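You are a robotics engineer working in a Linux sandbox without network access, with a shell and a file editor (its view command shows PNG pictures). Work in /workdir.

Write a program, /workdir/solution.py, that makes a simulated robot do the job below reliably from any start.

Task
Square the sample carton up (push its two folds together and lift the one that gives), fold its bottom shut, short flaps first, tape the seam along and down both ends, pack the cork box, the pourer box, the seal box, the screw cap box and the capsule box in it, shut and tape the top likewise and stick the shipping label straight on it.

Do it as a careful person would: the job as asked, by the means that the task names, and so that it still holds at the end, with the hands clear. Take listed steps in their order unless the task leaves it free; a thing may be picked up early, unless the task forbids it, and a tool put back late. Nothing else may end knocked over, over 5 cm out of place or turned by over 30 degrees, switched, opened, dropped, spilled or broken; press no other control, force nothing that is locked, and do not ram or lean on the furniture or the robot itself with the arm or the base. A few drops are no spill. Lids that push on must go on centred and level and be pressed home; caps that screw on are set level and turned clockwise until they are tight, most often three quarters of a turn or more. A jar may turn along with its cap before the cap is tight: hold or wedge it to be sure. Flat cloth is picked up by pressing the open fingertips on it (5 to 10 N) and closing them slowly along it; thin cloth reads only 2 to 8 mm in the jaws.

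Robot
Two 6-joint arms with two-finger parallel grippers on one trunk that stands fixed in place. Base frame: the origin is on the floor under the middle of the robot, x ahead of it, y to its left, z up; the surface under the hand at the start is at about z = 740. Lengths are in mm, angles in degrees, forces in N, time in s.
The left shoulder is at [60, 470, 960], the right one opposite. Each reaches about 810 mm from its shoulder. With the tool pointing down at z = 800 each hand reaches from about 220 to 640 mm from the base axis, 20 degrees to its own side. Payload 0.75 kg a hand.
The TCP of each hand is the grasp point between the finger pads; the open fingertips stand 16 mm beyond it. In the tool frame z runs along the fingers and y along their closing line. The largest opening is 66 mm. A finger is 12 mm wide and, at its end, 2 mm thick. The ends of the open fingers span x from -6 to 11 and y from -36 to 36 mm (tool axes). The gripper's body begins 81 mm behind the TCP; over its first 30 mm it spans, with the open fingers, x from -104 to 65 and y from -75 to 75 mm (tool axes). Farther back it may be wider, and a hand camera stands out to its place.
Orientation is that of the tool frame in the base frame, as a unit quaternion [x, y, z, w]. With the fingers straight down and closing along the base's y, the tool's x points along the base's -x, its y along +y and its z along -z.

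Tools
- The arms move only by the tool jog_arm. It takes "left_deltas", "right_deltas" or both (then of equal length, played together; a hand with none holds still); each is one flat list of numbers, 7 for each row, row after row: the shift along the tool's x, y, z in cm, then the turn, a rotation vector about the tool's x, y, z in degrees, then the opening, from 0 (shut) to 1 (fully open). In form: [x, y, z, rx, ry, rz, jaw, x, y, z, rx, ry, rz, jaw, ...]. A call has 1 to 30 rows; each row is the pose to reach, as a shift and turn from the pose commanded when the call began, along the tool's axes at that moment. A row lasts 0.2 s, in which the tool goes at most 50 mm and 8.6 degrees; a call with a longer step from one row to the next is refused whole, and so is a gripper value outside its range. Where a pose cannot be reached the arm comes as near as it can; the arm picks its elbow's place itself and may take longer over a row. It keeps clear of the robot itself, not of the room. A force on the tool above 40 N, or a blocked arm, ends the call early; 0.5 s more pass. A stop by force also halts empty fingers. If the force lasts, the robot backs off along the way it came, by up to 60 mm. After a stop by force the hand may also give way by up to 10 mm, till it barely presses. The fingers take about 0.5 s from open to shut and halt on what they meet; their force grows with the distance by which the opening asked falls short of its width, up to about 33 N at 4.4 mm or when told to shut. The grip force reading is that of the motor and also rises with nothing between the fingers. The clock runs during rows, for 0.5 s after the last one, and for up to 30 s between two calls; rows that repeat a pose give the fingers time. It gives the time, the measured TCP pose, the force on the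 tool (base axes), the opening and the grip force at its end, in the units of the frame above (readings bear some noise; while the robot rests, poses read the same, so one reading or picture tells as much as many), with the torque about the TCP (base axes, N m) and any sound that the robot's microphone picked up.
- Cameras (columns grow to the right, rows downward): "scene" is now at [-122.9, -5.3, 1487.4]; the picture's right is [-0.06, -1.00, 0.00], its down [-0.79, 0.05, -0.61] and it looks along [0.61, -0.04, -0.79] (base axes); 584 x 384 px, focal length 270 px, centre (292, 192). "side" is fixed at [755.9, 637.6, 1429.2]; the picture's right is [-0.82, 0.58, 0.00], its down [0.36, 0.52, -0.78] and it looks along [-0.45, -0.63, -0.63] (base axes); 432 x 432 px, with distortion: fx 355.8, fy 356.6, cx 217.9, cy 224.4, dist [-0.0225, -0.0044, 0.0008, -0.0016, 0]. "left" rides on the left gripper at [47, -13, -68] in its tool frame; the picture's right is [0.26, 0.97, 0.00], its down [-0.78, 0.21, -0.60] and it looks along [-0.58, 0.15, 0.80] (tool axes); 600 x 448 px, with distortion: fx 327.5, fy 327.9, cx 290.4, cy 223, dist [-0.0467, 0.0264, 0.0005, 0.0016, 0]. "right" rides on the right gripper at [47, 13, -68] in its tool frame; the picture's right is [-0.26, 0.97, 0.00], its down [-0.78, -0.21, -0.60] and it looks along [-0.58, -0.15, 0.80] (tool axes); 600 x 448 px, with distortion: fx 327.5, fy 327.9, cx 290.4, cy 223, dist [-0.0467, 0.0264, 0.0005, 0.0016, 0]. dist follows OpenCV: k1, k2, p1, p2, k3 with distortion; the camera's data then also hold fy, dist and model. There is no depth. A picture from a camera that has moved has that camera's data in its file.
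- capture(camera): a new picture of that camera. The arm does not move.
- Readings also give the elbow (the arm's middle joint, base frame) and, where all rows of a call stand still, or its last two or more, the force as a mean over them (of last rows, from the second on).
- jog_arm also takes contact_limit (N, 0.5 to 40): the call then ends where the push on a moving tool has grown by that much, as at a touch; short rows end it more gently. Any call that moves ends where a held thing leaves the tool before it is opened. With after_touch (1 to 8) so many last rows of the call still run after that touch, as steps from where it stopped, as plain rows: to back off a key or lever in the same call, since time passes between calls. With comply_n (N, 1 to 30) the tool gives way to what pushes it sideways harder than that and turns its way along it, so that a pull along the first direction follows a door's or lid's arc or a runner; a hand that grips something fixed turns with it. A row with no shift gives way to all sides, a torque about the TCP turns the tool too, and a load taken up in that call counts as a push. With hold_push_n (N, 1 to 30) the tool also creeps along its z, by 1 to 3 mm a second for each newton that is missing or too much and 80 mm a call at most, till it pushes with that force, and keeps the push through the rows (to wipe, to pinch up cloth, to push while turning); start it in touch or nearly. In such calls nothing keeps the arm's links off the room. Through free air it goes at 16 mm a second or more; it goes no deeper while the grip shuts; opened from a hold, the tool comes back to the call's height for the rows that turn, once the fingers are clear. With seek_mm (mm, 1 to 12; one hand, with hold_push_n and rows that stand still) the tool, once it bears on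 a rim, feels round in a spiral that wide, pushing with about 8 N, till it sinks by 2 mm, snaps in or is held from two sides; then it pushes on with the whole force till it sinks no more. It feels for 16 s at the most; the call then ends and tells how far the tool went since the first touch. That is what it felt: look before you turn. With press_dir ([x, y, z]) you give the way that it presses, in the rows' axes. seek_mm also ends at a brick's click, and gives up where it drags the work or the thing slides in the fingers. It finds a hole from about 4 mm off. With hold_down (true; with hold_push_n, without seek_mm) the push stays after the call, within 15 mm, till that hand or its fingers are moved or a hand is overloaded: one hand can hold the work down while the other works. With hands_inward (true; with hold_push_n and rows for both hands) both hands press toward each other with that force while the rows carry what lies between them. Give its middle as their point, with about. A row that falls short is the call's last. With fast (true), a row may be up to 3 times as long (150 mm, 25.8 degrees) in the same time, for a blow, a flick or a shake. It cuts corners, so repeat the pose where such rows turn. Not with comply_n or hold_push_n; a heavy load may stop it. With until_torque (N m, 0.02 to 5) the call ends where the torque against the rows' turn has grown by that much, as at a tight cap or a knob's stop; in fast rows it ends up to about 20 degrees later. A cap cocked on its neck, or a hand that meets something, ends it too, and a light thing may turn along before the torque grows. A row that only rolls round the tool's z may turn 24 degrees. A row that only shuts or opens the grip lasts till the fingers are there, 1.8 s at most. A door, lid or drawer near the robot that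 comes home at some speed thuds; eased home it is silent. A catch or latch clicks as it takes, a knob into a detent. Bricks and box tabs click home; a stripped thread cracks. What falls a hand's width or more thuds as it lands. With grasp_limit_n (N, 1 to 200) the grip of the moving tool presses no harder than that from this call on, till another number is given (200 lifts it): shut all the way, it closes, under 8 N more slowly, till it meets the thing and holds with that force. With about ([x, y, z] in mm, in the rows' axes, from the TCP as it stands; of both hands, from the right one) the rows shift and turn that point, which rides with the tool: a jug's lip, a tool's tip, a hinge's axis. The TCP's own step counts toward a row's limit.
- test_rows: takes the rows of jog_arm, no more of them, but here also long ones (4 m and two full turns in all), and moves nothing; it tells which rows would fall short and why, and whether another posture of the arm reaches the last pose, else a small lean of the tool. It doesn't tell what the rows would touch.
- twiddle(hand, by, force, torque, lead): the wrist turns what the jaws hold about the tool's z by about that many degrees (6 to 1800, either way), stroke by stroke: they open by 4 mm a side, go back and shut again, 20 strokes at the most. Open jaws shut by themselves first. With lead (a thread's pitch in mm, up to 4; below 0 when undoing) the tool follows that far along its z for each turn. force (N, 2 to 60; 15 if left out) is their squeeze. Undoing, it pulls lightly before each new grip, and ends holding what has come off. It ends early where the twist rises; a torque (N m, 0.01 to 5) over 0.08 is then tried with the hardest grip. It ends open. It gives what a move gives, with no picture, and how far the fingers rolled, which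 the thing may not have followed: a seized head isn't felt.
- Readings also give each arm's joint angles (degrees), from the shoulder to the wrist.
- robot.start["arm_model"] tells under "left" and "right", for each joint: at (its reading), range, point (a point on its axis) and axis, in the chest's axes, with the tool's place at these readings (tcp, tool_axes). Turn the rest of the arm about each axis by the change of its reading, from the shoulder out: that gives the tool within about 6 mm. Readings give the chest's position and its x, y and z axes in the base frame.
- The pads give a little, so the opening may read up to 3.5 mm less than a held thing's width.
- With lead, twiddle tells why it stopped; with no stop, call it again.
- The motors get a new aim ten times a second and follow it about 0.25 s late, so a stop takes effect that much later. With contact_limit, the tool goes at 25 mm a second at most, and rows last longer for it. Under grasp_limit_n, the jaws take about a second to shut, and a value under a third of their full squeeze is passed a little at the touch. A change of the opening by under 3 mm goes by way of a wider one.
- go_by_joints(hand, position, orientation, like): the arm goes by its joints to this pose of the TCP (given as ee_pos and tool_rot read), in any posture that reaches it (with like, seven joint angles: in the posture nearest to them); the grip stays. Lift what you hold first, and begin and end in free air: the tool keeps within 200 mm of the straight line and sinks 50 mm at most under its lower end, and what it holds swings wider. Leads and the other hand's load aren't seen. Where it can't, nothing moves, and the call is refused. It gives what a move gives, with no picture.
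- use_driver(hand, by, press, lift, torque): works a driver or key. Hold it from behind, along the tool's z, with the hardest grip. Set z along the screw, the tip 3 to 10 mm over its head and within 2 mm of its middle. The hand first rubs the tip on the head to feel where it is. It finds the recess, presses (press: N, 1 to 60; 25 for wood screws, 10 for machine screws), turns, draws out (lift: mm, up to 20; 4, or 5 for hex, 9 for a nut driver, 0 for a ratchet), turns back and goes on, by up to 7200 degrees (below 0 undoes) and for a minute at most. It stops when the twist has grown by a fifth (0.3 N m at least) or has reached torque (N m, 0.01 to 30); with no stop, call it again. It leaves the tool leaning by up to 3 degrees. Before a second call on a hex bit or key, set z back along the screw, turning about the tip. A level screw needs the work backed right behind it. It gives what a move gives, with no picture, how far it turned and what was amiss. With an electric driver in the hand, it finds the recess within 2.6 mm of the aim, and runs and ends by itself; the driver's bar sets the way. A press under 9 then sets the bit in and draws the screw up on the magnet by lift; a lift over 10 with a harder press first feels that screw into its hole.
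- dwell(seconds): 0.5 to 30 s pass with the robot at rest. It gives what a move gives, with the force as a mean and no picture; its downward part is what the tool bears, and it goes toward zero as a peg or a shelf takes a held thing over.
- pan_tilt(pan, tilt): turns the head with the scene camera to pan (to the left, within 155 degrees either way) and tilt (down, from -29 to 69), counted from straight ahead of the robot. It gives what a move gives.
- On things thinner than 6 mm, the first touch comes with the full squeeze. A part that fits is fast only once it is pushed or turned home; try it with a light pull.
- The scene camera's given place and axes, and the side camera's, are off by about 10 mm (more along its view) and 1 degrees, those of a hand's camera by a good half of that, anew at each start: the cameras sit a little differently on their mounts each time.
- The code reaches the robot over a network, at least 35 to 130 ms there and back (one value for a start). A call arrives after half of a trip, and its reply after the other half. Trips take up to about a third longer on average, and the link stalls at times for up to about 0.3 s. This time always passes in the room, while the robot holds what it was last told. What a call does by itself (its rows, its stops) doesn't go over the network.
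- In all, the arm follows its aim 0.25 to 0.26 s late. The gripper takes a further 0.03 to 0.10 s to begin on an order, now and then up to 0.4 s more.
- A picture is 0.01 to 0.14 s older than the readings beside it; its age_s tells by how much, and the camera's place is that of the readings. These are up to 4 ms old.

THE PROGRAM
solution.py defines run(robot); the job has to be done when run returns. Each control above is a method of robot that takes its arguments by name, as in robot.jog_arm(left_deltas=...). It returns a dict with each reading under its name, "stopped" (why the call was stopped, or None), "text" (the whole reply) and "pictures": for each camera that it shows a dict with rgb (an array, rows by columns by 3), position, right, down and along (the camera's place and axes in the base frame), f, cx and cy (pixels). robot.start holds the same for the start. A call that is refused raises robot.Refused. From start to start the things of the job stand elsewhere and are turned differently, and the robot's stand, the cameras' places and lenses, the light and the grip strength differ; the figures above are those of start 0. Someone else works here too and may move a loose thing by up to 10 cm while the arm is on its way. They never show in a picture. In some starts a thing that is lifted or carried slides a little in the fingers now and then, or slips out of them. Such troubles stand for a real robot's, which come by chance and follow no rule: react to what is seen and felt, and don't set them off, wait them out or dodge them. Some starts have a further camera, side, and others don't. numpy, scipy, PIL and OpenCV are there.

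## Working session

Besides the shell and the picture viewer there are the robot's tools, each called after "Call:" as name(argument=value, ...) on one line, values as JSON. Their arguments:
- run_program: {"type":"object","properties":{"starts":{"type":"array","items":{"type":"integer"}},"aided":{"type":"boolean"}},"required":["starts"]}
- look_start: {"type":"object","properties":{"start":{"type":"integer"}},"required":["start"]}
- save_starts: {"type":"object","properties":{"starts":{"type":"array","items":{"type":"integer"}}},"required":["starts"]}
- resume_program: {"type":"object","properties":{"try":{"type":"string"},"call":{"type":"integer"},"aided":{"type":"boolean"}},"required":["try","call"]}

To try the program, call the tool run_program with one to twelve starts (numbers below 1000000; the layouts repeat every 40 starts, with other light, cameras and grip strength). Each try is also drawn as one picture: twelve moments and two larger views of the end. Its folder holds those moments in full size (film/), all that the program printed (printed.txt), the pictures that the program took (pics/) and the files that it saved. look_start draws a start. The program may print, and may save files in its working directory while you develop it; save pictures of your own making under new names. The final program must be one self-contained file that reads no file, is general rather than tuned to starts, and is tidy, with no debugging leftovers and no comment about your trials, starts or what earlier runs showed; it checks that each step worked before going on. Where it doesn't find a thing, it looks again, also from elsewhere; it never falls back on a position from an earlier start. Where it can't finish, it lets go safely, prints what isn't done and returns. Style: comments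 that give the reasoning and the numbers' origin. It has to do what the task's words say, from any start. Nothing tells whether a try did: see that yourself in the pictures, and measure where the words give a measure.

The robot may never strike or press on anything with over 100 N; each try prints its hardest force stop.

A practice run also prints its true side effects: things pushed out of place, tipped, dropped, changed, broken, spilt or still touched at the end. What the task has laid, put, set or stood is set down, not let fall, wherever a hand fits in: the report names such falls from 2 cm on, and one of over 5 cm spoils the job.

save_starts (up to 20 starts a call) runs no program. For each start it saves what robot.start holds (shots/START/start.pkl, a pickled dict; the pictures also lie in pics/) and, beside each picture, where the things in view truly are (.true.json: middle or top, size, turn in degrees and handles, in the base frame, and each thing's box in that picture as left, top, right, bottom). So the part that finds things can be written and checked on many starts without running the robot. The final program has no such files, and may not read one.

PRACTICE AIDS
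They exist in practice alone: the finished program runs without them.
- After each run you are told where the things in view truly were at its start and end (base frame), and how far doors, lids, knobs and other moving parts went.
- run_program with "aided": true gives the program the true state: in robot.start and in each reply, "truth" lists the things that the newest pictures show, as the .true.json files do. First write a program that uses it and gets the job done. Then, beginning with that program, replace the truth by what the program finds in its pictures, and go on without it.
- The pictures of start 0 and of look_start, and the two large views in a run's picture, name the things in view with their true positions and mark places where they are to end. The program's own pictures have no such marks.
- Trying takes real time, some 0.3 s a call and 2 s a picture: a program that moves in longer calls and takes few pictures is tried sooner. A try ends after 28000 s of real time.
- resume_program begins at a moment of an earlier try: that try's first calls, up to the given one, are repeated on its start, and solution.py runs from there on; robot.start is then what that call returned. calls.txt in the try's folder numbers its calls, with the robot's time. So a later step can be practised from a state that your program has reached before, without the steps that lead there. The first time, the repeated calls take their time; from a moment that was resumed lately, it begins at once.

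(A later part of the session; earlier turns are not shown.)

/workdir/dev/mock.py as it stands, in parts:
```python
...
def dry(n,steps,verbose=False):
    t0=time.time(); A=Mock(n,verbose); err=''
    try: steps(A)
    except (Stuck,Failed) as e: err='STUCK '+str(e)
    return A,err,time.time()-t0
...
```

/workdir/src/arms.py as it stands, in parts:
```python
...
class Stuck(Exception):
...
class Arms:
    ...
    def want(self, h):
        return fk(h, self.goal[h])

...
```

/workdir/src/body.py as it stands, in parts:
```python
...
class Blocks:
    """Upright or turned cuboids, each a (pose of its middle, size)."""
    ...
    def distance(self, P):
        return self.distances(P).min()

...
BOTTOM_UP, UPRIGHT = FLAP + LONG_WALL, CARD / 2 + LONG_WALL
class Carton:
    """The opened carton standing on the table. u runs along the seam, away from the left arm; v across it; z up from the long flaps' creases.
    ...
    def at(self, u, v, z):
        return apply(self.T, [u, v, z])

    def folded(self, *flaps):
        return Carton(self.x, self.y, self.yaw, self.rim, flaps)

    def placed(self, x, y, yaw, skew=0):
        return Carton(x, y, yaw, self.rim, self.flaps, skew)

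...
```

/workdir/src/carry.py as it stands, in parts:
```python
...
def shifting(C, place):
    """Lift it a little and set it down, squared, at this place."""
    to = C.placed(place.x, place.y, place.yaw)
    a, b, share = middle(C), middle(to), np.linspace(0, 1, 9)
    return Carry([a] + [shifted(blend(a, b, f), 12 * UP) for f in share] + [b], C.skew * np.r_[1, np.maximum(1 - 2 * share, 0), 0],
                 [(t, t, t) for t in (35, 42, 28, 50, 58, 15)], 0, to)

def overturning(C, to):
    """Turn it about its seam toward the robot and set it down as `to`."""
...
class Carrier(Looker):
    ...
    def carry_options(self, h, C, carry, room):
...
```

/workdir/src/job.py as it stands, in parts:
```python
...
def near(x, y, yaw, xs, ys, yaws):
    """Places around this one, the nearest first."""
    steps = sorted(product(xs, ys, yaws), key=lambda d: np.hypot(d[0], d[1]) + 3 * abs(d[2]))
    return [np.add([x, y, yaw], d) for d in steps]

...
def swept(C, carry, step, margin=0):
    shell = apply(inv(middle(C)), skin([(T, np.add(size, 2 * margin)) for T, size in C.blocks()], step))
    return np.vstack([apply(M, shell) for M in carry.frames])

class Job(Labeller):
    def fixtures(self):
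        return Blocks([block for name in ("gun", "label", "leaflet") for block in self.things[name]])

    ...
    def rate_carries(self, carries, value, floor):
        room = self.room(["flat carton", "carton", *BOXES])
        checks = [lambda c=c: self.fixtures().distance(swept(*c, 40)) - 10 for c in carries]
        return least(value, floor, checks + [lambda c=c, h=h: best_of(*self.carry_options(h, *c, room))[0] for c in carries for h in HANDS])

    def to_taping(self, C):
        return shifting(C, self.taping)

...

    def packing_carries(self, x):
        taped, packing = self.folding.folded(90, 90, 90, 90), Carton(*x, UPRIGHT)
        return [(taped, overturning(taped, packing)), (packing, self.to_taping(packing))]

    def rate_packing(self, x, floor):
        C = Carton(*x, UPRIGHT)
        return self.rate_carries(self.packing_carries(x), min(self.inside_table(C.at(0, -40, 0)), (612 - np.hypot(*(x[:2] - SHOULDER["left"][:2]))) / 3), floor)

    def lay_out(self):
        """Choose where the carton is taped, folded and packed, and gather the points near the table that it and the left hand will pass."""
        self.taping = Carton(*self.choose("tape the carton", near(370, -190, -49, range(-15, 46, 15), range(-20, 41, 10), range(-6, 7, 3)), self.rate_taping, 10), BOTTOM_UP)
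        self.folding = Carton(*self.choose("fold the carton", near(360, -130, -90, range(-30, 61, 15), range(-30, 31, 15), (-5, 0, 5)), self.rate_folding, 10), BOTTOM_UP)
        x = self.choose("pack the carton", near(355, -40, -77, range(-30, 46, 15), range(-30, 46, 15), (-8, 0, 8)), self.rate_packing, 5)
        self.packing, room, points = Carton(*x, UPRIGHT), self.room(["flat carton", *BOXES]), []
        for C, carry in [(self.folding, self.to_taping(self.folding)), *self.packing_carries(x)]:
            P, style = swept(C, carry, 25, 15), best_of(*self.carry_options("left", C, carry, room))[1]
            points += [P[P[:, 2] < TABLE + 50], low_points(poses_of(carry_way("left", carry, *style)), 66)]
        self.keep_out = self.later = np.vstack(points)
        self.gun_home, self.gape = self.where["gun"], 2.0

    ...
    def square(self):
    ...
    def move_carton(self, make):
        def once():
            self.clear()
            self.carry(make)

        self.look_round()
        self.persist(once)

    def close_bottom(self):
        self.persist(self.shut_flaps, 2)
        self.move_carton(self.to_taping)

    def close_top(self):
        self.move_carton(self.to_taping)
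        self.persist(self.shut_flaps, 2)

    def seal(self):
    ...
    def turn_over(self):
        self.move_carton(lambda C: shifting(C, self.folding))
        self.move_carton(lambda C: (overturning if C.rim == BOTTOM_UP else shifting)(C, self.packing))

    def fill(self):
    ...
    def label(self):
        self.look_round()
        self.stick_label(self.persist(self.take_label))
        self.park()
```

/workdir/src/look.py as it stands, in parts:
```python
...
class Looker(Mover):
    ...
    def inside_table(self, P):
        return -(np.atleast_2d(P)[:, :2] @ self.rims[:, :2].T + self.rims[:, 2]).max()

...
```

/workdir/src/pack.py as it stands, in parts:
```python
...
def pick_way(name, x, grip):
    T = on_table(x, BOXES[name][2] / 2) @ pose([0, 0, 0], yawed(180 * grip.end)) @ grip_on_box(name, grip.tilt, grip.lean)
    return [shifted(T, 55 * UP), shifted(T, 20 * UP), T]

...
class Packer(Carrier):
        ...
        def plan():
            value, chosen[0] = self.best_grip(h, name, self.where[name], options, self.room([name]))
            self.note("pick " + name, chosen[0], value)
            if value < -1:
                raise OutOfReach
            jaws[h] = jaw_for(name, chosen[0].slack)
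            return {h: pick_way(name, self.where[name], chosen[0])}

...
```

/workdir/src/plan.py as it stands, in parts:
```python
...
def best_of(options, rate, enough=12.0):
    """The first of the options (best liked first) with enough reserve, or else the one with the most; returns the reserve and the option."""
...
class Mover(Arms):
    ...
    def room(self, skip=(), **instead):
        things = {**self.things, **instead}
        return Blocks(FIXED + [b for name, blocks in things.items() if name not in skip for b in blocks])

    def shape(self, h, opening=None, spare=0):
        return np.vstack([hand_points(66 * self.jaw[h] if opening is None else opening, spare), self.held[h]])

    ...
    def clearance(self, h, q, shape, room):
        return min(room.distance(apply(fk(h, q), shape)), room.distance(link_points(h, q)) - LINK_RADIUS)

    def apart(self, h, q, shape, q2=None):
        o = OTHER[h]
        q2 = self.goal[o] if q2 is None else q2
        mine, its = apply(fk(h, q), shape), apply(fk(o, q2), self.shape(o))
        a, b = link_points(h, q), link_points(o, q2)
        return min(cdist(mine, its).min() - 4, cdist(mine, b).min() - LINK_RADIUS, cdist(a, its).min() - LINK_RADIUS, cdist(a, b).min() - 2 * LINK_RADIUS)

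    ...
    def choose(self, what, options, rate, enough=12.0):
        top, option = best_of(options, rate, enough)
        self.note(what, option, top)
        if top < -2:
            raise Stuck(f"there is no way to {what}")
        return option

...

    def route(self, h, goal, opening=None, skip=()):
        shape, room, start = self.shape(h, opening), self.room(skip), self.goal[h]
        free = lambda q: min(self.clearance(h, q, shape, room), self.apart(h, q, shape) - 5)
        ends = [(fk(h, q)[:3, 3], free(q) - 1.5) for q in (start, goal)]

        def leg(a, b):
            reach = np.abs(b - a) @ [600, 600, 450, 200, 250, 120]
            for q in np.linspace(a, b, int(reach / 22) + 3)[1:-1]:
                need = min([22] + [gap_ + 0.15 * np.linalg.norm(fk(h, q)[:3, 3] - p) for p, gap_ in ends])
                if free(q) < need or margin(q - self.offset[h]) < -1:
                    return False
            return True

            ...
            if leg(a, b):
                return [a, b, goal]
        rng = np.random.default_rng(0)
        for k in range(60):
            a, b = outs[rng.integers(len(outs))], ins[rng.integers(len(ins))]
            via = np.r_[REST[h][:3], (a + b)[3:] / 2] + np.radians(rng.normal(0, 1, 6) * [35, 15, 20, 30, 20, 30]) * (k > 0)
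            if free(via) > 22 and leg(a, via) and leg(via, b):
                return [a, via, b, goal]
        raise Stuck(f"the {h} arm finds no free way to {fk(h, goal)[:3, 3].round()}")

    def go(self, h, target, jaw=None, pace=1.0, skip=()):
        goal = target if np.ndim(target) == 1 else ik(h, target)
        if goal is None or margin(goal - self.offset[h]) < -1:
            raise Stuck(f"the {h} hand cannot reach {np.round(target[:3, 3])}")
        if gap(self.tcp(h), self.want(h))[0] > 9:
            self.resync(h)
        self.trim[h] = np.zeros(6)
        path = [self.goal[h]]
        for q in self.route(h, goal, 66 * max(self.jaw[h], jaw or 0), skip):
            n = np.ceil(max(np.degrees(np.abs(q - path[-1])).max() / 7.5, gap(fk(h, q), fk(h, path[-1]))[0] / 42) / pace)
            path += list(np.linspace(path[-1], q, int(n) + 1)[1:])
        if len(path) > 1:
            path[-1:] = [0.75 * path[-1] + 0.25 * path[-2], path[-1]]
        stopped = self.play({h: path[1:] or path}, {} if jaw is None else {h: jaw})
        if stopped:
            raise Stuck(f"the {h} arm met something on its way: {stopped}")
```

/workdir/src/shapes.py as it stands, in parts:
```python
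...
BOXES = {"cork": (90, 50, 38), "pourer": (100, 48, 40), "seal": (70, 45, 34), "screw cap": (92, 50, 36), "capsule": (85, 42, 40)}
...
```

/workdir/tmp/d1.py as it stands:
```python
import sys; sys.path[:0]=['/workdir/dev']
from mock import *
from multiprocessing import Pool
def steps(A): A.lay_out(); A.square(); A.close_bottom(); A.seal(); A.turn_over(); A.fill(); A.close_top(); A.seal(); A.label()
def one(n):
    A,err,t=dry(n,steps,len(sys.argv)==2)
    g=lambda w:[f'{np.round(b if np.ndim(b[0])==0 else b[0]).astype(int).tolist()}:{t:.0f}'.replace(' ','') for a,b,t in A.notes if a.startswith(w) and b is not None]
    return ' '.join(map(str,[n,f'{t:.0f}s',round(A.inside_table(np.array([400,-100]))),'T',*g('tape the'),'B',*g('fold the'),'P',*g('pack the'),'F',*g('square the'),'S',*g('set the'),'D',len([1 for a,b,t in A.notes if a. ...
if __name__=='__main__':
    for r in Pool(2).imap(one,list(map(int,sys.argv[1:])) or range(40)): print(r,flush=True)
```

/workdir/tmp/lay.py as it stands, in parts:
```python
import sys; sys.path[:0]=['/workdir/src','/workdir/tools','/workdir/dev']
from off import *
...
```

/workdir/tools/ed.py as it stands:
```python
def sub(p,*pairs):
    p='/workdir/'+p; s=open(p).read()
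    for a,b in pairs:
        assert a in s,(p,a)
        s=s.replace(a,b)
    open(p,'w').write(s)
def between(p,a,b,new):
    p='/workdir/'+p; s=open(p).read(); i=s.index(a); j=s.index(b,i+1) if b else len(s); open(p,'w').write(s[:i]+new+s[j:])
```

```bash
cd /workdir; export OMP_NUM_THREADS=1 OPENBLAS_NUM_THREADS=1; cat > tmp/t3.py <<'E'
import sys; sys.path[:0]=['/workdir/dev']
from mock import *
def steps(A):
    A.taping=Carton(370,-190,-49,BOTTOM_UP); A.folding=Carton(360,-130,-90,BOTTOM_UP)
    for yaw in (-93,-85,-77,-69):
      for y in (-70,-55,-40,-25,-10):
        out=[]
        for x in (280,295,310,325,340):
            X=np.array([x,y,yaw]); cs=A.packing_carries(X); room = A.room(["flat carton", "carton", *BOXES])
            r=[(612 - np.hypot(*(X[:2] - SHOULDER["left"][:2]))) / 3]+[A.fixtures().distance(swept(*c, 40)) - 10 for c in cs]
            if min(r)>-3: r+=[best_of(*A.carry_options(h, *c, room))[0] for c in cs for h in HANDS]
            out.append(f"{x}:"+','.join(f'{v:.0f}' for v in r))
        print(yaw,y,*[f'{o:28s}' for o in out])
print(dry(30,steps,False)[1])
E
python tmp/t3.py & cat > tmp/t4.py <<'E'
import sys; sys.path[:0]=['/workdir/dev']
from mock import *
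import traceback
def steps(A):
    try: A.lay_out(); A.square(); A.close_bottom(); A.seal(); A.turn_over(); A.fill(); A.close_top(); A.seal(); A.label()
    except Exception: print([n for n in A.notes[-8:]]); print(np.degrees(A.goal['left']),A.want('left')[:3,3],A.want('right')[:3,3],A.where); pickle.dump(A,open('/workdir/tmp/A19.pkl','wb')) if 0 else 0
    g=A.notes[-2][1]; T=pick_way('capsule',A.where['capsule'],g)[0]; q=ik('left',T); sh=A.shape('left'); print(np.degrees(q),A.clearance('left',q,sh,A.room()),A.apart('left',q,sh),A.clearance('left',A.goal['left'],sh,A.room()),A.apart('left',A.goal['left'],sh))
dry(19,steps,False)
E
python tmp/t4.py; wait
```

```text
-93 -70 280:10,-10,64                295:8,-10,49                 310:6,-10,34                 325:3,-10,19                 340:1,-12,4                 
-93 -55 280:14,-11,62                295:12,-11,49                310:10,-11,34                325:8,-11,19                 340:6,-12,4                 
-93 -40 280:19,-11,60                295:17,-12,49                310:15,-12,34                325:12,-12,19                340:10,-12,4                
-93 -25 280:23,-11,59                295:21,-12,49                310:19,-12,34                325:17,-12,19                340:14,-12,4                
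-93 -10 280:28,-11,57                295:26,-12,46                310:24,-12,35                325:21,-12,20                340:19,-12,6                
-85 -70 280:10,-11,73                295:8,-11,62                 310:6,-11,48                 325:3,-11,33                 340:1,-11,18                
-85 -55 280:14,-11,70                295:12,-11,60                310:10,-12,47                325:8,-12,33                 340:6,-12,18                
-85 -40 280:19,-11,68                295:17,-11,57                310:15,-12,45                325:12,-12,30                340:10,-12,15               
-85 -25 280:23,-11,64                295:21,-11,54                310:19,-12,43                325:17,-12,30                340:14,-12,15               
-85 -10 280:28,-11,61                295:26,-11,52                310:24,-12,41                325:21,-12,27                340:19,-12,13               
-77 -70 280:10,-11,81                295:8,-11,71                 310:6,-11,57                 325:3,-12,43                 340:1,-12,30                
-77 -55 280:14,-11,77                295:12,-11,66                310:10,-11,54                325:8,-12,39                 340:6,-12,25                
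-77 -40 280:19,-11,72                295:17,-11,62                310:15,-11,51                325:12,-12,38                340:10,-12,24               
-77 -25 280:23,-11,69                295:21,-11,59                310:19,-11,47                325:17,-12,32                340:14,-12,18               
-77 -10 280:28,-11,65                295:26,-11,55                310:24,-11,43                325:21,-12,30                340:19,-12,16               
-69 -70 280:10,-11,85                295:8,-11,76                 310:6,-11,65                 325:3,-11,51                 340:1,-11,36                
-69 -55 280:14,-11,81                295:12,-11,72                310:10,-11,59                325:8,-11,45                 340:6,-11,33                
-69 -40 280:19,-11,77                295:17,-11,66                310:15,-11,54                325:12,-11,39                340:10,-11,25               
-69 -25 280:23,-11,72                295:21,-11,62                310:19,-11,49                325:17,-11,37                340:14,-11,22               
-69 -10 280:28,-11,68                295:26,-11,56                310:24,-11,42                325:21,-11,28                340:19,-12,16               

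[('carry the carton', (180, (25, 0, -38)), 19.207413740106883), ('carry the carton', (180, (25, 0, -38)), 32.80019978934734), ('pick cork', Grip(end=0, tilt=33, lean=0, slack=17), 10.584429779447786), ('pick pourer', Grip(end=0, tilt=40, lean=0, slack=17), 8.492687394558455), ('pick seal', Grip(end=1, tilt=-8, lean=0, slack=17), 6.114122302420249), ('pick screw cap', Grip(end=0, tilt=0, lean=0, slack=17), 12.0), ('pick capsule', Grip(end=0, tilt=0, lean=0, slack=10), 2.6505969575890678), ('trouble', Stuck('the left arm finds no free way to [412. 164. 830.]'), None)]
[-53.9  33.4  57.8 -24.1  73.9  30. ] [330.8 -33.7 995.6] [ 319.5 -651.7 1161.8] {'gun': array([ 663.9, -695.7,   10.2]), 'leaflet': array([ 666.9, -278.4,   -8.6]), 'label': array([617., 121., -18.]), 'capsule': array([412., 164., 151.])}
[-41.   31.8  89.   -0.   59.2 168. ] 4.004907732882227 624.9321125822954 62.45426566077208 441.60890929571775
```

```bash
cd /workdir; export OMP_NUM_THREADS=1 OPENBLAS_NUM_THREADS=1; grep -n "route(\|skip=" src/*.py | cut -c1-140; cat > tmp/e.py <<'E'
import sys; sys.path.insert(0,'/workdir/tools')
from ed import *
sub('src/plan.py',("def route(self, h, goal, opening=None, skip=()):\n        shape, room, start = self.shape(h, opening), self.room(skip), self.goal[h]","def route(self, h, goal, opening, slope):\n        shape, room, start = self.shape(h, opening), self.room(), self.goal[h]"),
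("gap_ + 0.15 * np.linalg.norm","gap_ + slope * np.linalg.norm"),
("""        raise Stuck(f"the {h} arm finds no free way to {fk(h, goal)[:3, 3].round()}")
""",""),
("def go(self, h, target, jaw=None, pace=1.0, skip=()):","def go(self, h, target, jaw=None, pace=1.0):"),
("""        path = [self.goal[h]]
        for q in self.route(h, goal, 66 * max(self.jaw[h], jaw or 0), skip):
""","""        path, opening = [self.goal[h]], 66 * max(self.jaw[h], jaw or 0)
        route = self.route(h, goal, opening, 0.15) or self.route(h, goal, opening, 0)
        if not route:
            raise Stuck(f"the {h} arm finds no free way to {fk(h, goal)[:3, 3].round()}")
        for q in route:
"""))
between('src/job.py','    def packing_carries(self, x):','    def lay_out(self):','''    def packing_carries(self, x):
        """x: the packing place, and whether the carton goes there while it is turned over or only afterwards."""
        taped, packing = self.folding.folded(*SHUT), Carton(*x[:3], UPRIGHT)
        landing = packing if x[3] else packing.placed(x[0], self.folding.y, self.folding.yaw)
        return [(taped, overturning(taped, landing)), (packing, self.to_taping(packing))] + [(landing, shifting(landing, packing))] * (not x[3])

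    def rate_packing(self, x, floor):
        C = Carton(*x[:3], UPRIGHT)
        return self.rate_carries(self.packing_carries(x), min(self.inside_table(C.at(0, -40, 0)), (612 - np.hypot(*(x[:2] - SHOULDER["left"][:2]))) / 3), floor)

''')
sub('src/job.py',("""        x = self.choose("pack the carton", near(355, -40, -77, range(-30, 46, 15), range(-30, 46, 15), (-8, 0, 8)), self.rate_packing, 5)
        self.packing, room, points = Carton(*x, UPRIGHT), self.room(["flat carton", *BOXES]), []
""","""        places = near(355, -40, -77, range(-45, 46, 15), range(-30, 46, 15), (-8, 0, 8))
        x = self.choose("pack the carton", [np.r_[place, direct] for direct in (1, 0) for place in places], self.rate_packing, 5)
        self.packing, self.landing = Carton(*x[:3], UPRIGHT), self.packing_carries(x)[0][1].result
        room, points = self.room(["flat carton", *BOXES]), []
"""),
("""(overturning if C.rim == BOTTOM_UP else shifting)(C, self.packing))
""","""(overturning if C.rim == BOTTOM_UP else shifting)(C, self.landing))
        if self.landing.y != self.packing.y:
            self.move_carton(lambda C: shifting(C, self.packing))
"""))
E
python tmp/e.py; python tmp/d1.py 19 30 18 15; cat src/look.py
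```

```text
src/plan.py:32:    def room(self, skip=(), **instead):
src/plan.py:80:    def route(self, h, goal, opening=None, skip=()):
src/plan.py:118:    def go(self, h, target, jaw=None, pace=1.0, skip=()):
src/plan.py:126:        for q in self.route(h, goal, 66 * max(self.jaw[h], jaw or 0), skip):
19 28s 147 T [385,-190,-49]:9 B [360,-130,-90]:17 P [355,-40,-77,1]:8 F [351,-196,-81]:14 S [380,360,0]:9 [500,340,90]:11 [280,120,270]:11 [600,360,0]:12 D 0 
30 3s 232 T [370,-190,-49]:11 B [360,-130,-90]:14 P [355,-40,-77,0]:-5 F S D 0 STUCK there is no way to pack the carton
18 31s 217 T [355,-190,-49]:9 B [360,-130,-90]:16 P [310,-10,-69,1]:2 F [340,-100,-80]:5 S [420,320,0]:10 [300,300,0]:12 [540,320,30]:8 [560,240,30]:10 D 0 
15 20s 179 T [370,-190,-49]:11 B [360,-130,-90]:16 P [325,-55,-77,1]:5 F [340,-220,-80]:12 S [400,300,0]:12 [280,300,0]:11 [500,280,90]:11 D 0 
from plan import *
from shapes import *
from scipy.spatial import ConvexHull

PARKED = {"left": np.radians([35, -25, 100, 0, 75, 0]), "right": np.radians([-35, -25, 100, 0, 75, 0])}
PLATFORM = lattice((0, 158), (-700, 700), (833, 836), step=25)

def stated(picture):
    return pose(picture["position"], np.column_stack([picture[key] for key in ("right", "down", "along")]))

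def nudge(x):
    return pose(x[:3], Rot.from_rotvec(x[3:], degrees=True).as_matrix())

def ball(P, radius):
    return (np.asarray(P)[:, None] + radius * np.vstack([np.eye(3), -np.eye(3), 0.58 * cuboid((2, 2, 2))])).reshape(-1, 3)

def travel(a, b):
    """How far apart two places (x, y, yaw) are, in mm at about 60 mm from their middle."""
    return np.hypot(a[0] - b[0], a[1] - b[1]) + abs(wrap(a[2] - b[2], 180))

class Looker(Mover):
    def __init__(self, robot):
        super().__init__(robot)
        self.casts, self.askew, self.where, self.carton = {}, np.eye(4), {}, None
        self.mount = {h: inv(self.tcp(h)) @ stated(self.call("capture", camera=h)["pictures"][h]) for h in HANDS}

    def put(self, name, x):
        self.where[name], self.things[name] = np.array(x, float), bulk(name, x)

    def place(self, C):
        self.carton, self.things["carton"] = C, C.blocks()

    def blockers(self, camera):
        clusters = [PLATFORM]
        for h in HANDS:
            T, joints, _ = fk(h, self.joints(h), True)
            finger = ball(FINGER + [0, self.opening(h) / 2, 0], 4 if h == camera else 9)
            clusters += [apply(T, finger), apply(T, finger * [1, -1, 1])]
            if h != camera:
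                clusters += [apply(T, ball(PALM, 12)), ball(joints[2:4], 62), ball(joints[1:3], 62), ball([joints[0] - 110 * UP], 110)]
        return clusters

    def view(self, camera):
        picture = self.call("capture", camera=camera)["pictures"][camera]
        T = self.tcp(camera) @ self.mount[camera] if camera in HANDS else stated(picture) @ self.askew
        view = View(picture, T, self.blockers(camera), self.casts, camera)
        view.joints = self.joints(camera) if camera in HANDS else None
        self.keep(view, picture)
        return view

    def keep(self, view, picture):
        pass

    def eyeing(self, h, target, azimuth, pitch, distance, roll):
        """The posture in which this hand's camera looks at the target, if the arm can take it with room to spare."""
        R = aimed(heading(target - SHOULDER[h]) + azimuth, pitch, roll - 90)
        T = pose(target - distance * R[:, 2], R) @ inv(self.mount[h])
        return ik(h, T) if self.ease(h, [T]) > 12 else None

    def outlooks(self, h, target, distances, gap_, count, faces=()):
        rng, room, shape, pool = np.random.default_rng(self.calls), self.room(), self.shape(h), []
        for azimuth, pitch, distance, roll in rng.uniform([-75, 28, distances[0], -180], [75, 88, distances[1], 180], (4000, 4)):
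            if any(aimed(heading(target - SHOULDER[h]) + azimuth, pitch)[:, 2] @ normal > -0.5 for normal in faces):
                continue
            q = self.eyeing(h, np.asarray(target, float), azimuth, pitch, distance, roll)
            if q is not None and self.clearance(h, q, shape, room) > gap_ and self.apart(h, q, shape) > gap_ + 20:
                pool.append(q)
            if len(pool) == count:
                break
        if not pool:
            raise Stuck(f"the {h} hand's camera cannot get a view of {np.round(target)}")
        return pool

    def peek(self, h, target, distances=(230, 380), faces=()):
        """A view of the target from a posture near the present one; faces with these normals are to show."""
        self.go(h, min(self.outlooks(h, target, distances, 45, 40, faces), key=lambda q: np.abs(q - self.goal[h]).max()))
        return self.view(h)

    def tour(self, h, target, count):
        """Views of the target from postures as unlike each other as may be, taken in an order that keeps the ways short."""
        pool = self.outlooks(h, target, (240, 480), 65, 120)
        unlike = cdist(*[np.multiply(pool, [2, 2, 2, 1, 1.5, 0.7])] * 2)
        chosen, views = [unlike.sum(0).argmax()], []
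        while len(chosen) < count:
            chosen.append(unlike[chosen].min(0).argmax())
        while chosen:
            chosen.sort(key=lambda k: -np.abs(pool[k] - self.goal[h]).max())
            self.go(h, pool[chosen.pop()])
            views.append(self.view(h))
        return views

    def park(self, *hands):
        for h in hands or HANDS:
            if np.abs(self.goal[h] - PARKED[h]).max() > 0.2:
                self.go(h, PARKED[h], jaw=1.0)

    def aim_head(self, target):
        eye = np.subtract(target, self.robot.start["pictures"]["scene"]["position"])
        self.call("pan_tilt", pan=float(heading(eye)), tilt=float(min(68, np.degrees(np.arctan2(-eye[2], np.hypot(*eye[:2]))))))

    def calibrate(self, views):
        """Fit the arms' and cameras' errors so that all views agree on the flat carton's outline."""
        arm = [2, 0.5, 0.5, 4, 1.5, 1, 4, 4, 4, 4, 6, 0.5, 0.5, 0.5]
        part = {"left": slice(9, 23), "right": slice(23, 37)}
        given, rough = [view.T for view in views], self.where["flat carton"]

        def camera(view, T, x):
            if view.camera not in HANDS:
                return T @ nudge(x[3:9])
            e = x[part[view.camera]]
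            return shifted(fk(view.camera, view.joints + np.radians(e[:6])), [*e[6:8], 0]) @ self.mount[view.camera] @ nudge(e[8:])

        fit = refine(views, lambda x: moved(on_table(rough + x[:3]), THINGS["flat carton"].parts), np.zeros(37),
                     np.array([60, 60, 10, 10, 10, 20, 1, 1, 1] + 2 * arm), (70, 35, 14, 5, 2.5), lambda x: [camera(*pair, x) for pair in zip(views, given)])
        self.note("calibration", np.round(fit.x[[9, 12, 13, 19, 23, 26, 27, 33]], 1), fit.support * 100)
        if fit.support < 0.8:
            return False
        self.askew = self.askew @ nudge(fit.x[3:9])
        for h in HANDS:
            e = fit.x[part[h]]
            self.recalibrate(h, self.offset[h] + np.radians(e[:6]), SHOULDER[h] - RATED_SHOULDER[h] + [*e[6:8], 0])
            self.mount[h] = self.mount[h] @ nudge(e[8:])
        self.put("flat carton", rough + fit.x[:3])
        return True

    def uncluttered(self, view, name):
        """The view without what may be taken for this thing, or stands in front of it."""
        P = np.r_[self.where[name][:2], TABLE + 20] if name in self.where else None
        nearer = lambda blocks: P is None or Blocks(blocks).distance(np.linspace(view.T[:3, 3], P, 40)) < 50
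        alike = {"capsule": ("label", "leaflet"), "label": ("leaflet",), "gun": ("leaflet",)}.get(name, ())
        return view.behind([apply(T, cuboid(np.add(size, 6))) for other, blocks in self.things.items() for T, size in blocks
                            if other in alike or other == "carton" and nearer(blocks)])

    def spot(self, name, views, sure=0.5):
        """Bring the thing's place up to date from these views; returns how far off it was, or None if they don't show it."""
        thing, old = THINGS[name], self.where.get(name)
        views = [self.uncluttered(view, name) for view in views]
        fit = old is not None and refine(views, lambda x: moved(on_table(x), thing.parts), old, np.array([15, 15, 15.0]))
        if not fit or fit.support < 0.7:
            area = thing.area if old is None else old[:2, None] + [-140, 140]
            fit = max([f for f in (fit, find(views, thing.parts, area, thing.yaws, around=thing.around)) if f], key=lambda f: f.support, default=None)
        self.note("spot " + name, fit and np.round(fit.x), fit and fit.support * 100)
        if not fit or fit.support < (0.6 * sure if old is not None and travel(old, fit.x) < 6 else sure):
            return None
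        if old is None:
            self.put(name, fit.x)
            return np.inf
        self.put(name, [*fit.x[:2], old[2] + wrap(fit.x[2] - old[2], 360 if name == "gun" else 180)])
        return travel(old, fit.x)

    def fit_carton(self, views, blocks, guesses, leeway):
        """Fit a carton made of blocks(the rest of x) at the place x[:3], from each guess in turn; if it isn't there, look up to 140 mm around."""
        shape, first, best = lambda x: moved(on_table(x), cardboard(blocks(x[3:]))), np.array(guesses[0], float), Fit(None, -1, None)

        def starts():
            yield from guesses
            for place in candidates(views, cardboard(blocks(first[3:])), first[:2, None] + [-140, 140], first[2] + np.arange(-45, 46, 5), 2):
                yield np.r_[place, first[3:]]

        for x in starts():
            best = max(best, refine(views, shape, x, np.array([15, 15, 10, *leeway]), (25, 10, 5, 2.5)), key=lambda fit: fit.support)
            if best.support > 0.72:
                break
        self.note("carton", np.round(best.x, 1), best.support * 100)
        return best

    def standing_fit(self, views, flaps):
        C = self.carton
        limp = C.rim == BOTTOM_UP and not any(flaps)
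        guesses = [[C.x, C.y, C.yaw + more, C.skew + more, *flaps] for more in (0, 10, 20)[:1 + 2 * limp]]
        return self.fit_carton(views, lambda x: [(shifted(T, -TABLE * UP), size) for T, size in Carton(0, 0, 0, C.rim, x[1:], x[0]).blocks()],
                               guesses, [8 if limp else 1, 5, 5, 5, 5])

    def spot_carton(self, views, *other_flaps):
        """Bring the standing carton's place up to date; its flaps may also stand in one of these other ways. Returns how far off it was, or None."""
        C = self.carton
        fit, flaps = max(((self.standing_fit(views, flaps), flaps) for flaps in (C.flaps, *other_flaps)), key=lambda pair: pair[0].support)
        off = travel([C.x, C.y, C.yaw], fit.x) + abs(C.yaw - fit.x[2])
        if fit.support < (0.4 if off < 12 else 0.5):
            return None
        self.place(C.folded(*flaps).placed(*fit.x[:4]))
        return off

    def glance(self, *hands):
        return [self.view(camera) for camera in ("scene", *hands)]

    def seek(self, name, h):
        """Find a thing with the scene camera and this hand's, from other places if need be."""
        (x0, x1), (y0, y1) = THINGS[name].area
        rng, known = np.random.default_rng(0), self.where.pop(name, None)
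        for k in range(6):
            target = known[:2] if k < 2 and known is not None else rng.uniform([max(x0, 280), max(y0, -100 if h == "left" else -700)], [min(x1, 560), min(y1, 380)])
            if self.spot(name, [self.peek(h, [*target, TABLE + 20], (280, 460)), self.view("scene")]) is not None:
                return
        if known is not None:
            self.where[name] = known
        raise Stuck(f"the {name} is nowhere to be seen")

    def map_table(self, views):
        """The table's outline: the hull of the largest patch that shows its colour."""
        cell, low = 8.0, np.array([120.0, -900.0])
        grid = low + cell * np.moveaxis(np.indices((100, 185)), 0, -1)
        kinds = np.array([view.kinds_at(np.dstack([grid, np.full(grid.shape[:2], TABLE)])) for view in views])
        blue = (kinds == KINDS.index("table")).sum(0) > np.isin(kinds, [KINDS.index(kind) for kind in ("dark", "grey")]).sum(0)
        _, patches, stats, _ = cv2.connectedComponentsWithStats(cv2.morphologyEx(blue.astype(np.uint8), cv2.MORPH_OPEN, np.ones((3, 3))))
        areas = stats[:, cv2.CC_STAT_AREA]
        self.rims = ConvexHull(grid[(patches > 0) & (areas[patches] > 0.1 * areas[1:].max())]).equations

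    def inside_table(self, P):
        return -(np.atleast_2d(P)[:, :2] @ self.rims[:, :2].T + self.rims[:, 2]).max()

    def survey(self):
        self.things = {"unseen": [(pose([820, -290, 870]), [500, 700, 280]), (pose([500, -100, 770]), [700, 1400, 100])]}
        self.aim_head([440, -130, TABLE])
        self.park()
        for attempt in range(3):
            views = [self.view("scene")]
            if None in [self.spot(name, views, 0.2) for name in ("flat carton", "leaflet")]:
                self.aim_head([440, (-330, 70, -130)[attempt], TABLE])
                continue
            self.things["unseen"] = self.things["unseen"][-1:]
            for h in HANDS:
                views += self.tour(h, apply(on_table(self.where["flat carton"]), [85 - 70 * (h == "left"), 0, 0]), 10)
                self.park(h)
            if self.calibrate(views):
                break
        else:
            raise Stuck("the cameras do not agree on the carton")
        views = [self.peek("left", [x, 220, TABLE], (330, 460)) for x in (300, 480)]
        self.park("left")
        views.append(self.view("scene"))
        self.map_table(views)
        for name in THINGS:
            if self.spot(name, views[-1:] if name in ("gun", "leaflet") else views) is None:
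                self.seek(name, "right" if name in ("gun", "leaflet", "flat carton") else "left")
        del self.things["unseen"]
```

```bash
cd /workdir; export OMP_NUM_THREADS=1 OPENBLAS_NUM_THREADS=1; cat src/shapes.py src/sight.py; cat > tmp/t3.py <<'E'
import sys; sys.path[:0]=['/workdir/dev']
from mock import *
def steps(A):
    A.taping=Carton(370,-190,-49,BOTTOM_UP); A.folding=Carton(360,-130,-90,BOTTOM_UP)
    for X in ([355,-40,-77,0],[325,-40,-77,0],[310,-55,-77,0]):
            X=np.array(X); cs=A.packing_carries(X); room = A.room(["flat carton", "carton", *BOXES])
            print(X,[[round(Blocks(A.things[n]).distance(swept(*c, 40))) for n in ('gun','label','leaflet')] for c in cs],[round(best_of(*A.carry_options(h, *c, room))[0]) for c in cs for h in HANDS])
    print(A.things['leaflet'],A.things['label'])
print(dry(30,steps,False)[1])
E
python tmp/t3.py
```

```text
from sight import *

CARDBOARD = ("card", "tape")

HINGE = 3.7

def lying_blocks(angle):
    """The carton lying on a long wall, from that wall's middle, with its short walls at this angle (2 when flat): each wall, and its flaps."""
    A, B, side = np.array([-120, 0, HINGE]), np.array([120, 0, HINGE]), 170 * np.array([cosd(angle), 0, sind(angle)])
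    blocks = []
    for p, q, height in ((A, B, LONG_WALL), (B, B + side, SHORT_WALL), (B + side, A + side, LONG_WALL), (A + side, A, SHORT_WALL)):
        T = pose((p + q) / 2, ry(-np.arctan2(q[2] - p[2], q[0] - p[0]))) @ pose([0, 0, -2.1])
        blocks += [(T, [np.linalg.norm(q - p) + more, height + flaps, CARD]) for more, flaps in ((1.2, 0), (-5.2, 2 * FLAP))]
    return blocks

def cardboard(blocks):
    return [Part(CARDBOARD, apply(T, cuboid(size))) for T, size in blocks]

def drum(x, y, radius, low, high):
    return np.array([[x + radius * cosd(a), y + radius * sind(a), z] for a in range(0, 360, 15) for z in (low, high)])

def ground(*patches):
    return [Part(("table",), corners(xs, ys, (0, 1))) for xs, ys in patches]

BOXES = {"cork": (90, 50, 38), "pourer": (100, 48, 40), "seal": (70, 45, 34), "screw cap": (92, 50, 36), "capsule": (85, 42, 40)}
BOX_COLOURS = {"cork": ("red",), "pourer": ("blue",), "seal": ("green",), "screw cap": ("yellow",), "capsule": ("white", "grey")}
LABEL = (114.0, 76.0)

# parts: what is seen of it; area and yaws: where it is looked for; around: what has to show beside it.
Thing = namedtuple("Thing", "parts area yaws around", defaults=((),))
THINGS = {
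    "flat carton": Thing(cardboard(lying_blocks(2)), ((200, 640), (-400, 120)), np.arange(-150, -29, 4)),
    "leaflet": Thing([Part(("white", "grey", *CARDBOARD), np.array([[x, y, z] for x, z in ((0, 0), (32, 60), (35, 66)) for y in (-210, 210)]), loose=(4, 5))],
                     ((520, 820), (-470, -80)), np.arange(-32, 33, 4), ground(((-40, -8), (-210, 210)), ((-20, 60), (225, 260)), ((-20, 60), (-260, -225)))),
    "label": Thing([Part(("white",), cuboid((*LABEL, 0.2)) + [0, 0, 75])], ((400, 780), (-150, 380)), np.arange(-78, 79, 6),
                   [Part(("dark", "grey"), corners(xs, ys, (70, 75))) for xs, ys in (((62, 84), (-55, 55)), ((-30, 80), (43, 58)), ((-30, 80), (-58, -43)))]),
    "gun": Thing([Part(("red", "yellow", *CARDBOARD), drum(-103, 61, 53.5, 5, 54)), Part(("red",), corners((-295, -163), (23, 45), (15, 43)))],
                 ((250, 850), (-850, -150)), np.arange(0, 360, 5)),
    **{name: Thing([Part(BOX_COLOURS[name], cuboid(size) + [0, 0, size[2] / 2])], ((150, 760), (-330, 500)), np.arange(0, 180, 10),
                   ground(((-size[0], size[0]), (-size[0], size[0]))) * (name == "capsule")) for name, size in BOXES.items()}}

def gun_frame(x):
    return on_table(x, 29) @ pose([0, 0, 0], np.diag([1, -1, -1]))

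def bulk(name, x):
    """The blocks that a thing at (x, y, yaw) fills."""
    T = on_table(x)
    if name in BOXES:
        return [(on_table(x, BOXES[name][2] / 2), BOXES[name])]
    if name == "gun":
        return [(gun_frame(x) @ B, size) for B, size in GUN]
    if name == "label":
        return [(T @ pose([26, 0, 37.5]), [120, 122, 75]), (T @ pose([0, 0, 73]), [*LABEL, 4])]
    if name == "leaflet":
        return [(T @ pose([0, 0, 0], ry(np.radians(26))) @ pose([45, 0, 152]), [94, 426, 304])]
    return [(T @ pose([85, 0, 7]), [412, 273, 14])]
from body import *
import copy
import cv2
from collections import namedtuple
from itertools import product
from scipy.ndimage import map_coordinates
from scipy.optimize import least_squares

# Each colour as (log red/green, log blue/green), counted from the table's blue: that cancels the light and the camera's cast.
TINTS = (("table", 0, 0), ("table", -0.03, 0.07), ("white", 0.1, -0.14), ("white", 0.16, -0.2), ("card", 0.35, -0.49), ("card", 0.3, -0.4),
         ("tape", 0.55, -0.75), ("tape", 0.55, -1.0), ("red", 0.8, -0.2), ("red", 1.15, -0.25), ("yellow", 0.13, -0.8), ("yellow", 0.28, -1.1),
         ("green", -0.42, -0.45), ("blue", -0.22, 0.36), ("blue", -0.03, 0.24))
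KINDS = ("hidden", "dark", "grey", "table", "white", "card", "tape", "red", "yellow", "green", "blue")

Part = namedtuple("Part", "colours corners loose", defaults=((),))
Fit = namedtuple("Fit", "x support spread")

def corners(*ranges):
    return np.array(list(product(*ranges)), float)

def cuboid(size):
    return corners(*[(-s / 2, s / 2) for s in size])

def moved(T, parts):
    return [part._replace(corners=apply(T, part.corners)) for part in parts]

def on_table(x, z=0):
    return pose([x[0], x[1], TABLE + z], yawed(x[2]))

class View:
    """A picture with its camera's pose and each pixel's kind. `blockers` are clusters of points on the robot, which hide what is behind them."""
    def __init__(self, picture, T, blockers, casts, camera):
        self.T, self.camera = T, camera
        self.focus, self.centre = np.array([picture["f"], picture.get("fy", picture["f"])]), np.array([picture["cx"], picture["cy"]])
        self.dist = picture.get("dist", (0, 0, 0, 0, 0))
        self.rgb = cv2.GaussianBlur(np.asarray(picture["rgb"], np.float32), (0, 0), 0.7)
        log = np.log(self.rgb + 4)
        tint, light = log[..., [0, 2]] - log[..., [1]], log[..., 1]
        px = self.pixels(np.stack(np.meshgrid(np.arange(270, 620, 6.0), np.arange(-750, 360, 6.0), TABLE), -1).reshape(-1, 3))
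        t, l = (m[px[1], px[0]] for m in (tint, light))
        blue = px[2] & (np.abs(t[:, 1] - t[:, 0] - 0.3) < 0.22) & (l > 4.2)
        if camera not in casts and blue.sum() > 300:
            casts[camera] = np.median(t[blue], 0), np.median(l[blue])
        cast, level = casts.get(camera, ((-0.11, 0.12), 4.9))
        tint, self.light = tint - cast, log.max(2) - level - 0.12
        self.redness = tint[..., 0]
        nearest = np.argmin([(tint[..., 0] - a) ** 2 + (tint[..., 1] - b) ** 2 for _, a, b in TINTS], 0)
        self.kind = np.array([KINDS.index(name) for name, *_ in TINTS], np.uint8)[nearest]
        self.kind[self.shows("white") & (self.light < -0.05)] = KINDS.index("grey")
        self.kind[(self.light < -1.35) | self.shows("grey", "table") & (self.light < -0.7)] = KINDS.index("dark")
        self.kind = self.behind(blockers, self.shows("dark", "grey")).kind

    def shows(self, *kinds):
        return np.isin(self.kind, [KINDS.index(kind) for kind in kinds])

    def behind(self, clusters, where=True):
        """The same view with all that these clusters of points cover marked as hidden."""
        view, mask = copy.copy(self), np.zeros_like(self.kind)
        for P in clusters:
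            P = P[(P - self.T[:3, 3]) @ self.T[:3, 2] > 8]
            if len(P) > 2:
                cv2.fillConvexPoly(mask, cv2.convexHull(np.clip(self.project(P), -9e3, 9e3).astype(np.int32)), 1)
        view.kind = self.kind * ~((mask > 0) & where)
        return view

    def scale(self, P):
        """Pixels per millimetre at these points."""
        return self.focus[0] / np.linalg.norm(P.mean(0) - self.T[:3, 3])

    def project(self, P, T=None):
        T = self.T if T is None else T
        c = (P - T[:3, 3]) @ T[:3, :3]
        x, y = (c[..., i] / np.maximum(c[..., 2], 1) for i in (0, 1))
        r, (k1, k2, p1, p2, k3) = np.minimum(x * x + y * y, 2), self.dist
        g = 1 + r * (k1 + r * (k2 + r * k3))
        return np.stack([x * g + 2 * p1 * x * y + p2 * (r + 2 * np.minimum(x * x, 2)), y * g + p1 * (r + 2 * np.minimum(y * y, 2)) + 2 * p2 * x * y], -1) * self.focus + self.centre

    def within(self, px):
        col, row = np.moveaxis(np.round(np.clip(px, -1e4, 1e4)).astype(int), -1, 0)
        inside = (col >= 0) & (row >= 0) & (col < self.rgb.shape[1]) & (row < self.rgb.shape[0])
        return col * inside, row * inside, inside

    def pixels(self, P):
        col, row, inside = self.within(self.project(P))
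        return col, row, inside & ((P - self.T[:3, 3]) @ self.T[:3, 2] > 10)

    def kinds_at(self, P):
        col, row, inside = self.pixels(P)
        return self.kind[row, col] * inside

    def share(self, P, *kinds):
        """Of these points, how many are in sight, and what part of those shows one of the kinds."""
        found = self.kinds_at(P)
        seen = np.count_nonzero(found)
        return seen, np.isin(found, [KINDS.index(kind) for kind in kinds]).sum() / max(seen, 1)

    def outline(self, parts):
        """Places along the parts' joint outline, as weights on their stacked corners, with the outward normal in the picture and the part's number."""
        V = np.vstack([part.corners for part in parts])
        c = (V - self.T[:3, 3]) @ self.T[:3, :3]
        if c[:, 2].min() < 10:
            return np.zeros((0, len(V))), np.zeros((0, 2)), np.zeros(0, int)
        flat, first = c[:, :2] / c[:, 2:] * self.focus, np.cumsum([0] + [len(part.corners) for part in parts])
        rings = [a + cv2.convexHull(flat[a:b].astype(np.float32), returnPoints=False)[:, 0] for a, b in zip(first, first[1:])]
        sides = []
        for ring in rings:
            along = flat[np.roll(ring, -1)] - flat[ring]
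            sides.append(along[:, ::-1] * [1, -1] / (np.linalg.norm(along, axis=1, keepdims=True) + 1e-9))
        weights, normals, owners = [np.zeros((0, len(V)))], [], []
        for k, (ring, outward) in enumerate(zip(rings, sides)):
            for i, j, normal in zip(ring, np.roll(ring, -1), outward):
                if i - first[k] in parts[k].loose or j - first[k] in parts[k].loose:
                    continue
                n = int(min(np.linalg.norm(flat[i] - flat[j]), np.linalg.norm(V[i] - V[j])) / 3.5 + 0.5)
                W = np.zeros((n, len(V)))
                W[:, j] = (np.arange(n) + 0.5) / max(n, 1)
                W[:, i] = 1 - W[:, j]
                p = (W @ c)[:, :2] / (W @ c)[:, 2:] * self.focus + 0.05 * normal
                covered = [((p[:, None] - flat[other]) * s).sum(2).max(1) < 0 for other, s in zip(rings, sides)]
                W = W[~np.any(covered, 0)]
                weights.append(W)
                normals += [normal] * len(W)
                owners += [k] * len(W)
        return np.vstack(weights), np.reshape(normals, (-1, 2)), np.array(owners, int)

    def edges(self, parts, reach):
        """Look across the expected outline, `reach` mm either way, for the nearest place where the part's colour ends."""
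        W, normals, owners = self.outline(parts)
        V = np.vstack([part.corners for part in parts])
        expected, reach = self.project(W @ V), int(np.clip(reach * self.scale(V), 3, 70))
        steps = np.arange(-reach - 4, reach + 5)
        col, row, inside = self.within(expected[:, None] + steps[:, None] * normals[:, None])
        kind = self.kind[row, col] * inside
        own = np.array([[name in part.colours for name in KINDS] for part in parts])[owners[:, None], kind]
        other, at = ~own & (kind > 0), np.arange(3, len(steps) - 4)
        ends = own[:, at] & own[:, at - 1] & own[:, at - 2] & ~own[:, at + 1] & other[:, at + 2] & other[:, at + 3] & (kind[:, at + 4] > 0)
        in_sight = (kind[:, reach + 1:reach + 9] > 0).all(1)
        found = ends.any(1)
        rough = steps[at[np.argmin(np.abs(steps[at] + 0.5) + 999 * ~ends, 1)]] + 0.5
        # The edge lies where the colour is halfway from the inner to the outer one, which blur does not shift.
        fine = np.linspace(-3, 3, 13)
        line = expected[:, None] + (rough[:, None] + fine)[..., None] * normals[:, None]
        rgb = np.stack([map_coordinates(self.rgb[..., c], (line[..., 1], line[..., 0]), order=1, mode="nearest") for c in range(3)], -1)
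        rgb -= 0.7 * rgb.mean(2, keepdims=True)
        step = rgb[:, :2].mean(1) - rgb[:, -2:].mean(1)
        level = np.einsum("ijk,ik->ij", rgb - rgb[:, -2:].mean(1, keepdims=True), step) / ((step ** 2).sum(1, keepdims=True) + 1e-6)
        at_edge = expected + (rough - 3.25 + 0.5 * np.clip(3 * level - 1, 0, 1).sum(1))[:, None] * normals
        return W[found], normals[found], at_edge[found], np.count_nonzero(in_sight | found)

def refine(views, shape, x, leeway, reaches=(15, 6, 2.5), cameras=None):
    """Fit x so that the outline of shape(x) lies on the pictures' edges. leeway: how far each number may be off; cameras(x): their poses, where x holds these too."""
    x = first = np.array(x, float)
    stack = lambda x: np.vstack([part.corners for part in shape(x)])
    for reach in reaches:
        for view, T in zip(views, cameras(x) if cameras else ()):
            view.T = T
        found = [view.edges(shape(x), reach) for view in views]
        scale = np.concatenate([np.full(len(W), view.scale(stack(x))) for view, (W, *_) in zip(views, found)])

        def misfit(x):
            V, poses = stack(x), cameras(x) if cameras else [view.T for view in views]
            return np.concatenate([((view.project(W @ V, T) - px) * normals).sum(1) for view, T, (W, normals, px, _) in zip(views, poses, found)])

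        # Neighbouring edge points err alike, so each counts as if it were 2.5 pixels uncertain.
        soft = np.maximum(reach * scale / 4, 1.0)
        tamed = lambda r: np.sign(r) * soft * np.sqrt(np.log1p((r / soft) ** 2)) / 2.5
        result = least_squares(lambda x: np.r_[tamed(misfit(x)), (x - first) / leeway], x, x_scale=leeway, max_nfev=12)
        x = result.x
    support = np.count_nonzero(np.abs(misfit(x)) < np.maximum(1.6, 1.5 * scale)) / max(sum(count for *_, count in found), 14)
    return Fit(x, support, np.sqrt(np.diag(np.linalg.inv(result.jac.T @ result.jac))))

def candidates(views, parts, area, yaws, count):
    """Rough places (x, y, yaw) at which the thing's surface shows its own colour in most pictures, and the table's in none."""
    cell, (low, high) = 5.0, np.transpose(area)
    points = []
    for part in parts:
        V, rng = part.corners, np.random.default_rng(0)
        mix = np.vstack([np.eye(len(V)), rng.dirichlet(np.full(len(V), 1.2 / len(V)), 50)])
        P = V.mean(0) + 0.88 * (mix @ V - V.mean(0))
        levels = np.linspace(P[:, 2].min(), P[:, 2].max(), 2 + int(np.ptp(P[:, 2]) / 40))
        points += [(part.colours, levels[np.argmin(np.abs(levels - p[2]))], p[:2]) for p in P]
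    pad = int(max(np.linalg.norm(p) for *_, p in points) / cell) + 2
    size = ((high - low) / cell).astype(int) + 1
    grid = low + cell * (np.moveaxis(np.indices(size + 2 * pad), 0, -1) - pad)
    maps = {}
    for colours, z in {point[:2] for point in points}:
        worth = np.array([1.0 if kind in colours else 0 if kind == "hidden" else -1.0 if kind == "table" else -0.25 for kind in KINDS], np.float32)
        maps[colours, z] = sum(worth[view.kinds_at(np.dstack([grid, np.full(grid.shape[:2], TABLE + z)]))] for view in views)
    score = np.zeros((len(yaws), *size), np.float32)
    for k, yaw in enumerate(yaws):
        R = yawed(yaw)[:2, :2]
        for colours, z, p in points:
            i, j = np.round(R @ p / cell).astype(int) + pad
            score[k] += maps[colours, z][i:i + size[0], j:j + size[1]]
    for _ in range(count):
        k, i, j = np.unravel_index(score.argmax(), score.shape)
        if score[k, i, j] < 0.1 * len(points):
            return
        yield np.r_[low + cell * np.array([i, j]), yaws[k]]
        score[:, max(i - 7, 0):i + 8, max(j - 7, 0):j + 8] = -1

def find(views, parts, area, yaws, count=3, reaches=(18, 7, 2.5), around=()):
    """The best fit of a thing that stands on the table within this area, or None."""
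    best = None
    for x in candidates(views, [*parts, *around], area, yaws, count):
        fit = refine(views, lambda x: moved(on_table(x), parts), x, np.array([15, 15, 15.0]), reaches)
        best = fit if best is None or fit.support > best.support else best
        if best.support > 0.7:
            break
    return best
[355 -40 -77   0] [[284, 5, 148], [201, 19, 101], [285, 13, 149]] [26, 25, 10, 15, 13, 20]
[325 -40 -77   0] [[284, 5, 151], [201, 48, 101], [285, 42, 179]] [27, 20, 8, 15, 17, 15]
[310 -55 -77   0] [[284, 5, 152], [201, 64, 101], [286, 57, 194]] [26, 18, 8, 15, 17, 17]
[(array([[   0.9,   -0. ,    0.4,  727.2],
       [   0. ,    1. ,    0. , -268.6],
       [  -0.4,    0. ,    0.9,  856.9],
       [   0. ,    0. ,    0. ,    1. ]]), [94, 426, 304])] [(array([[  1. ,   0. ,   0. , 531. ],
       [  0. ,   1. ,   0. ,  60. ],
       [  0. ,   0. ,   1. , 777.5],
       [  0. ,   0. ,   0. ,   1. ]]), [120, 122, 75]), (array([[  1.,   0.,   0., 505.],
       [  0.,   1.,   0.,  60.],
       [  0.,   0.,   1., 813.],
       [  0.,   0.,   0.,   1.]]), [114.0, 76.0, 4])]
```

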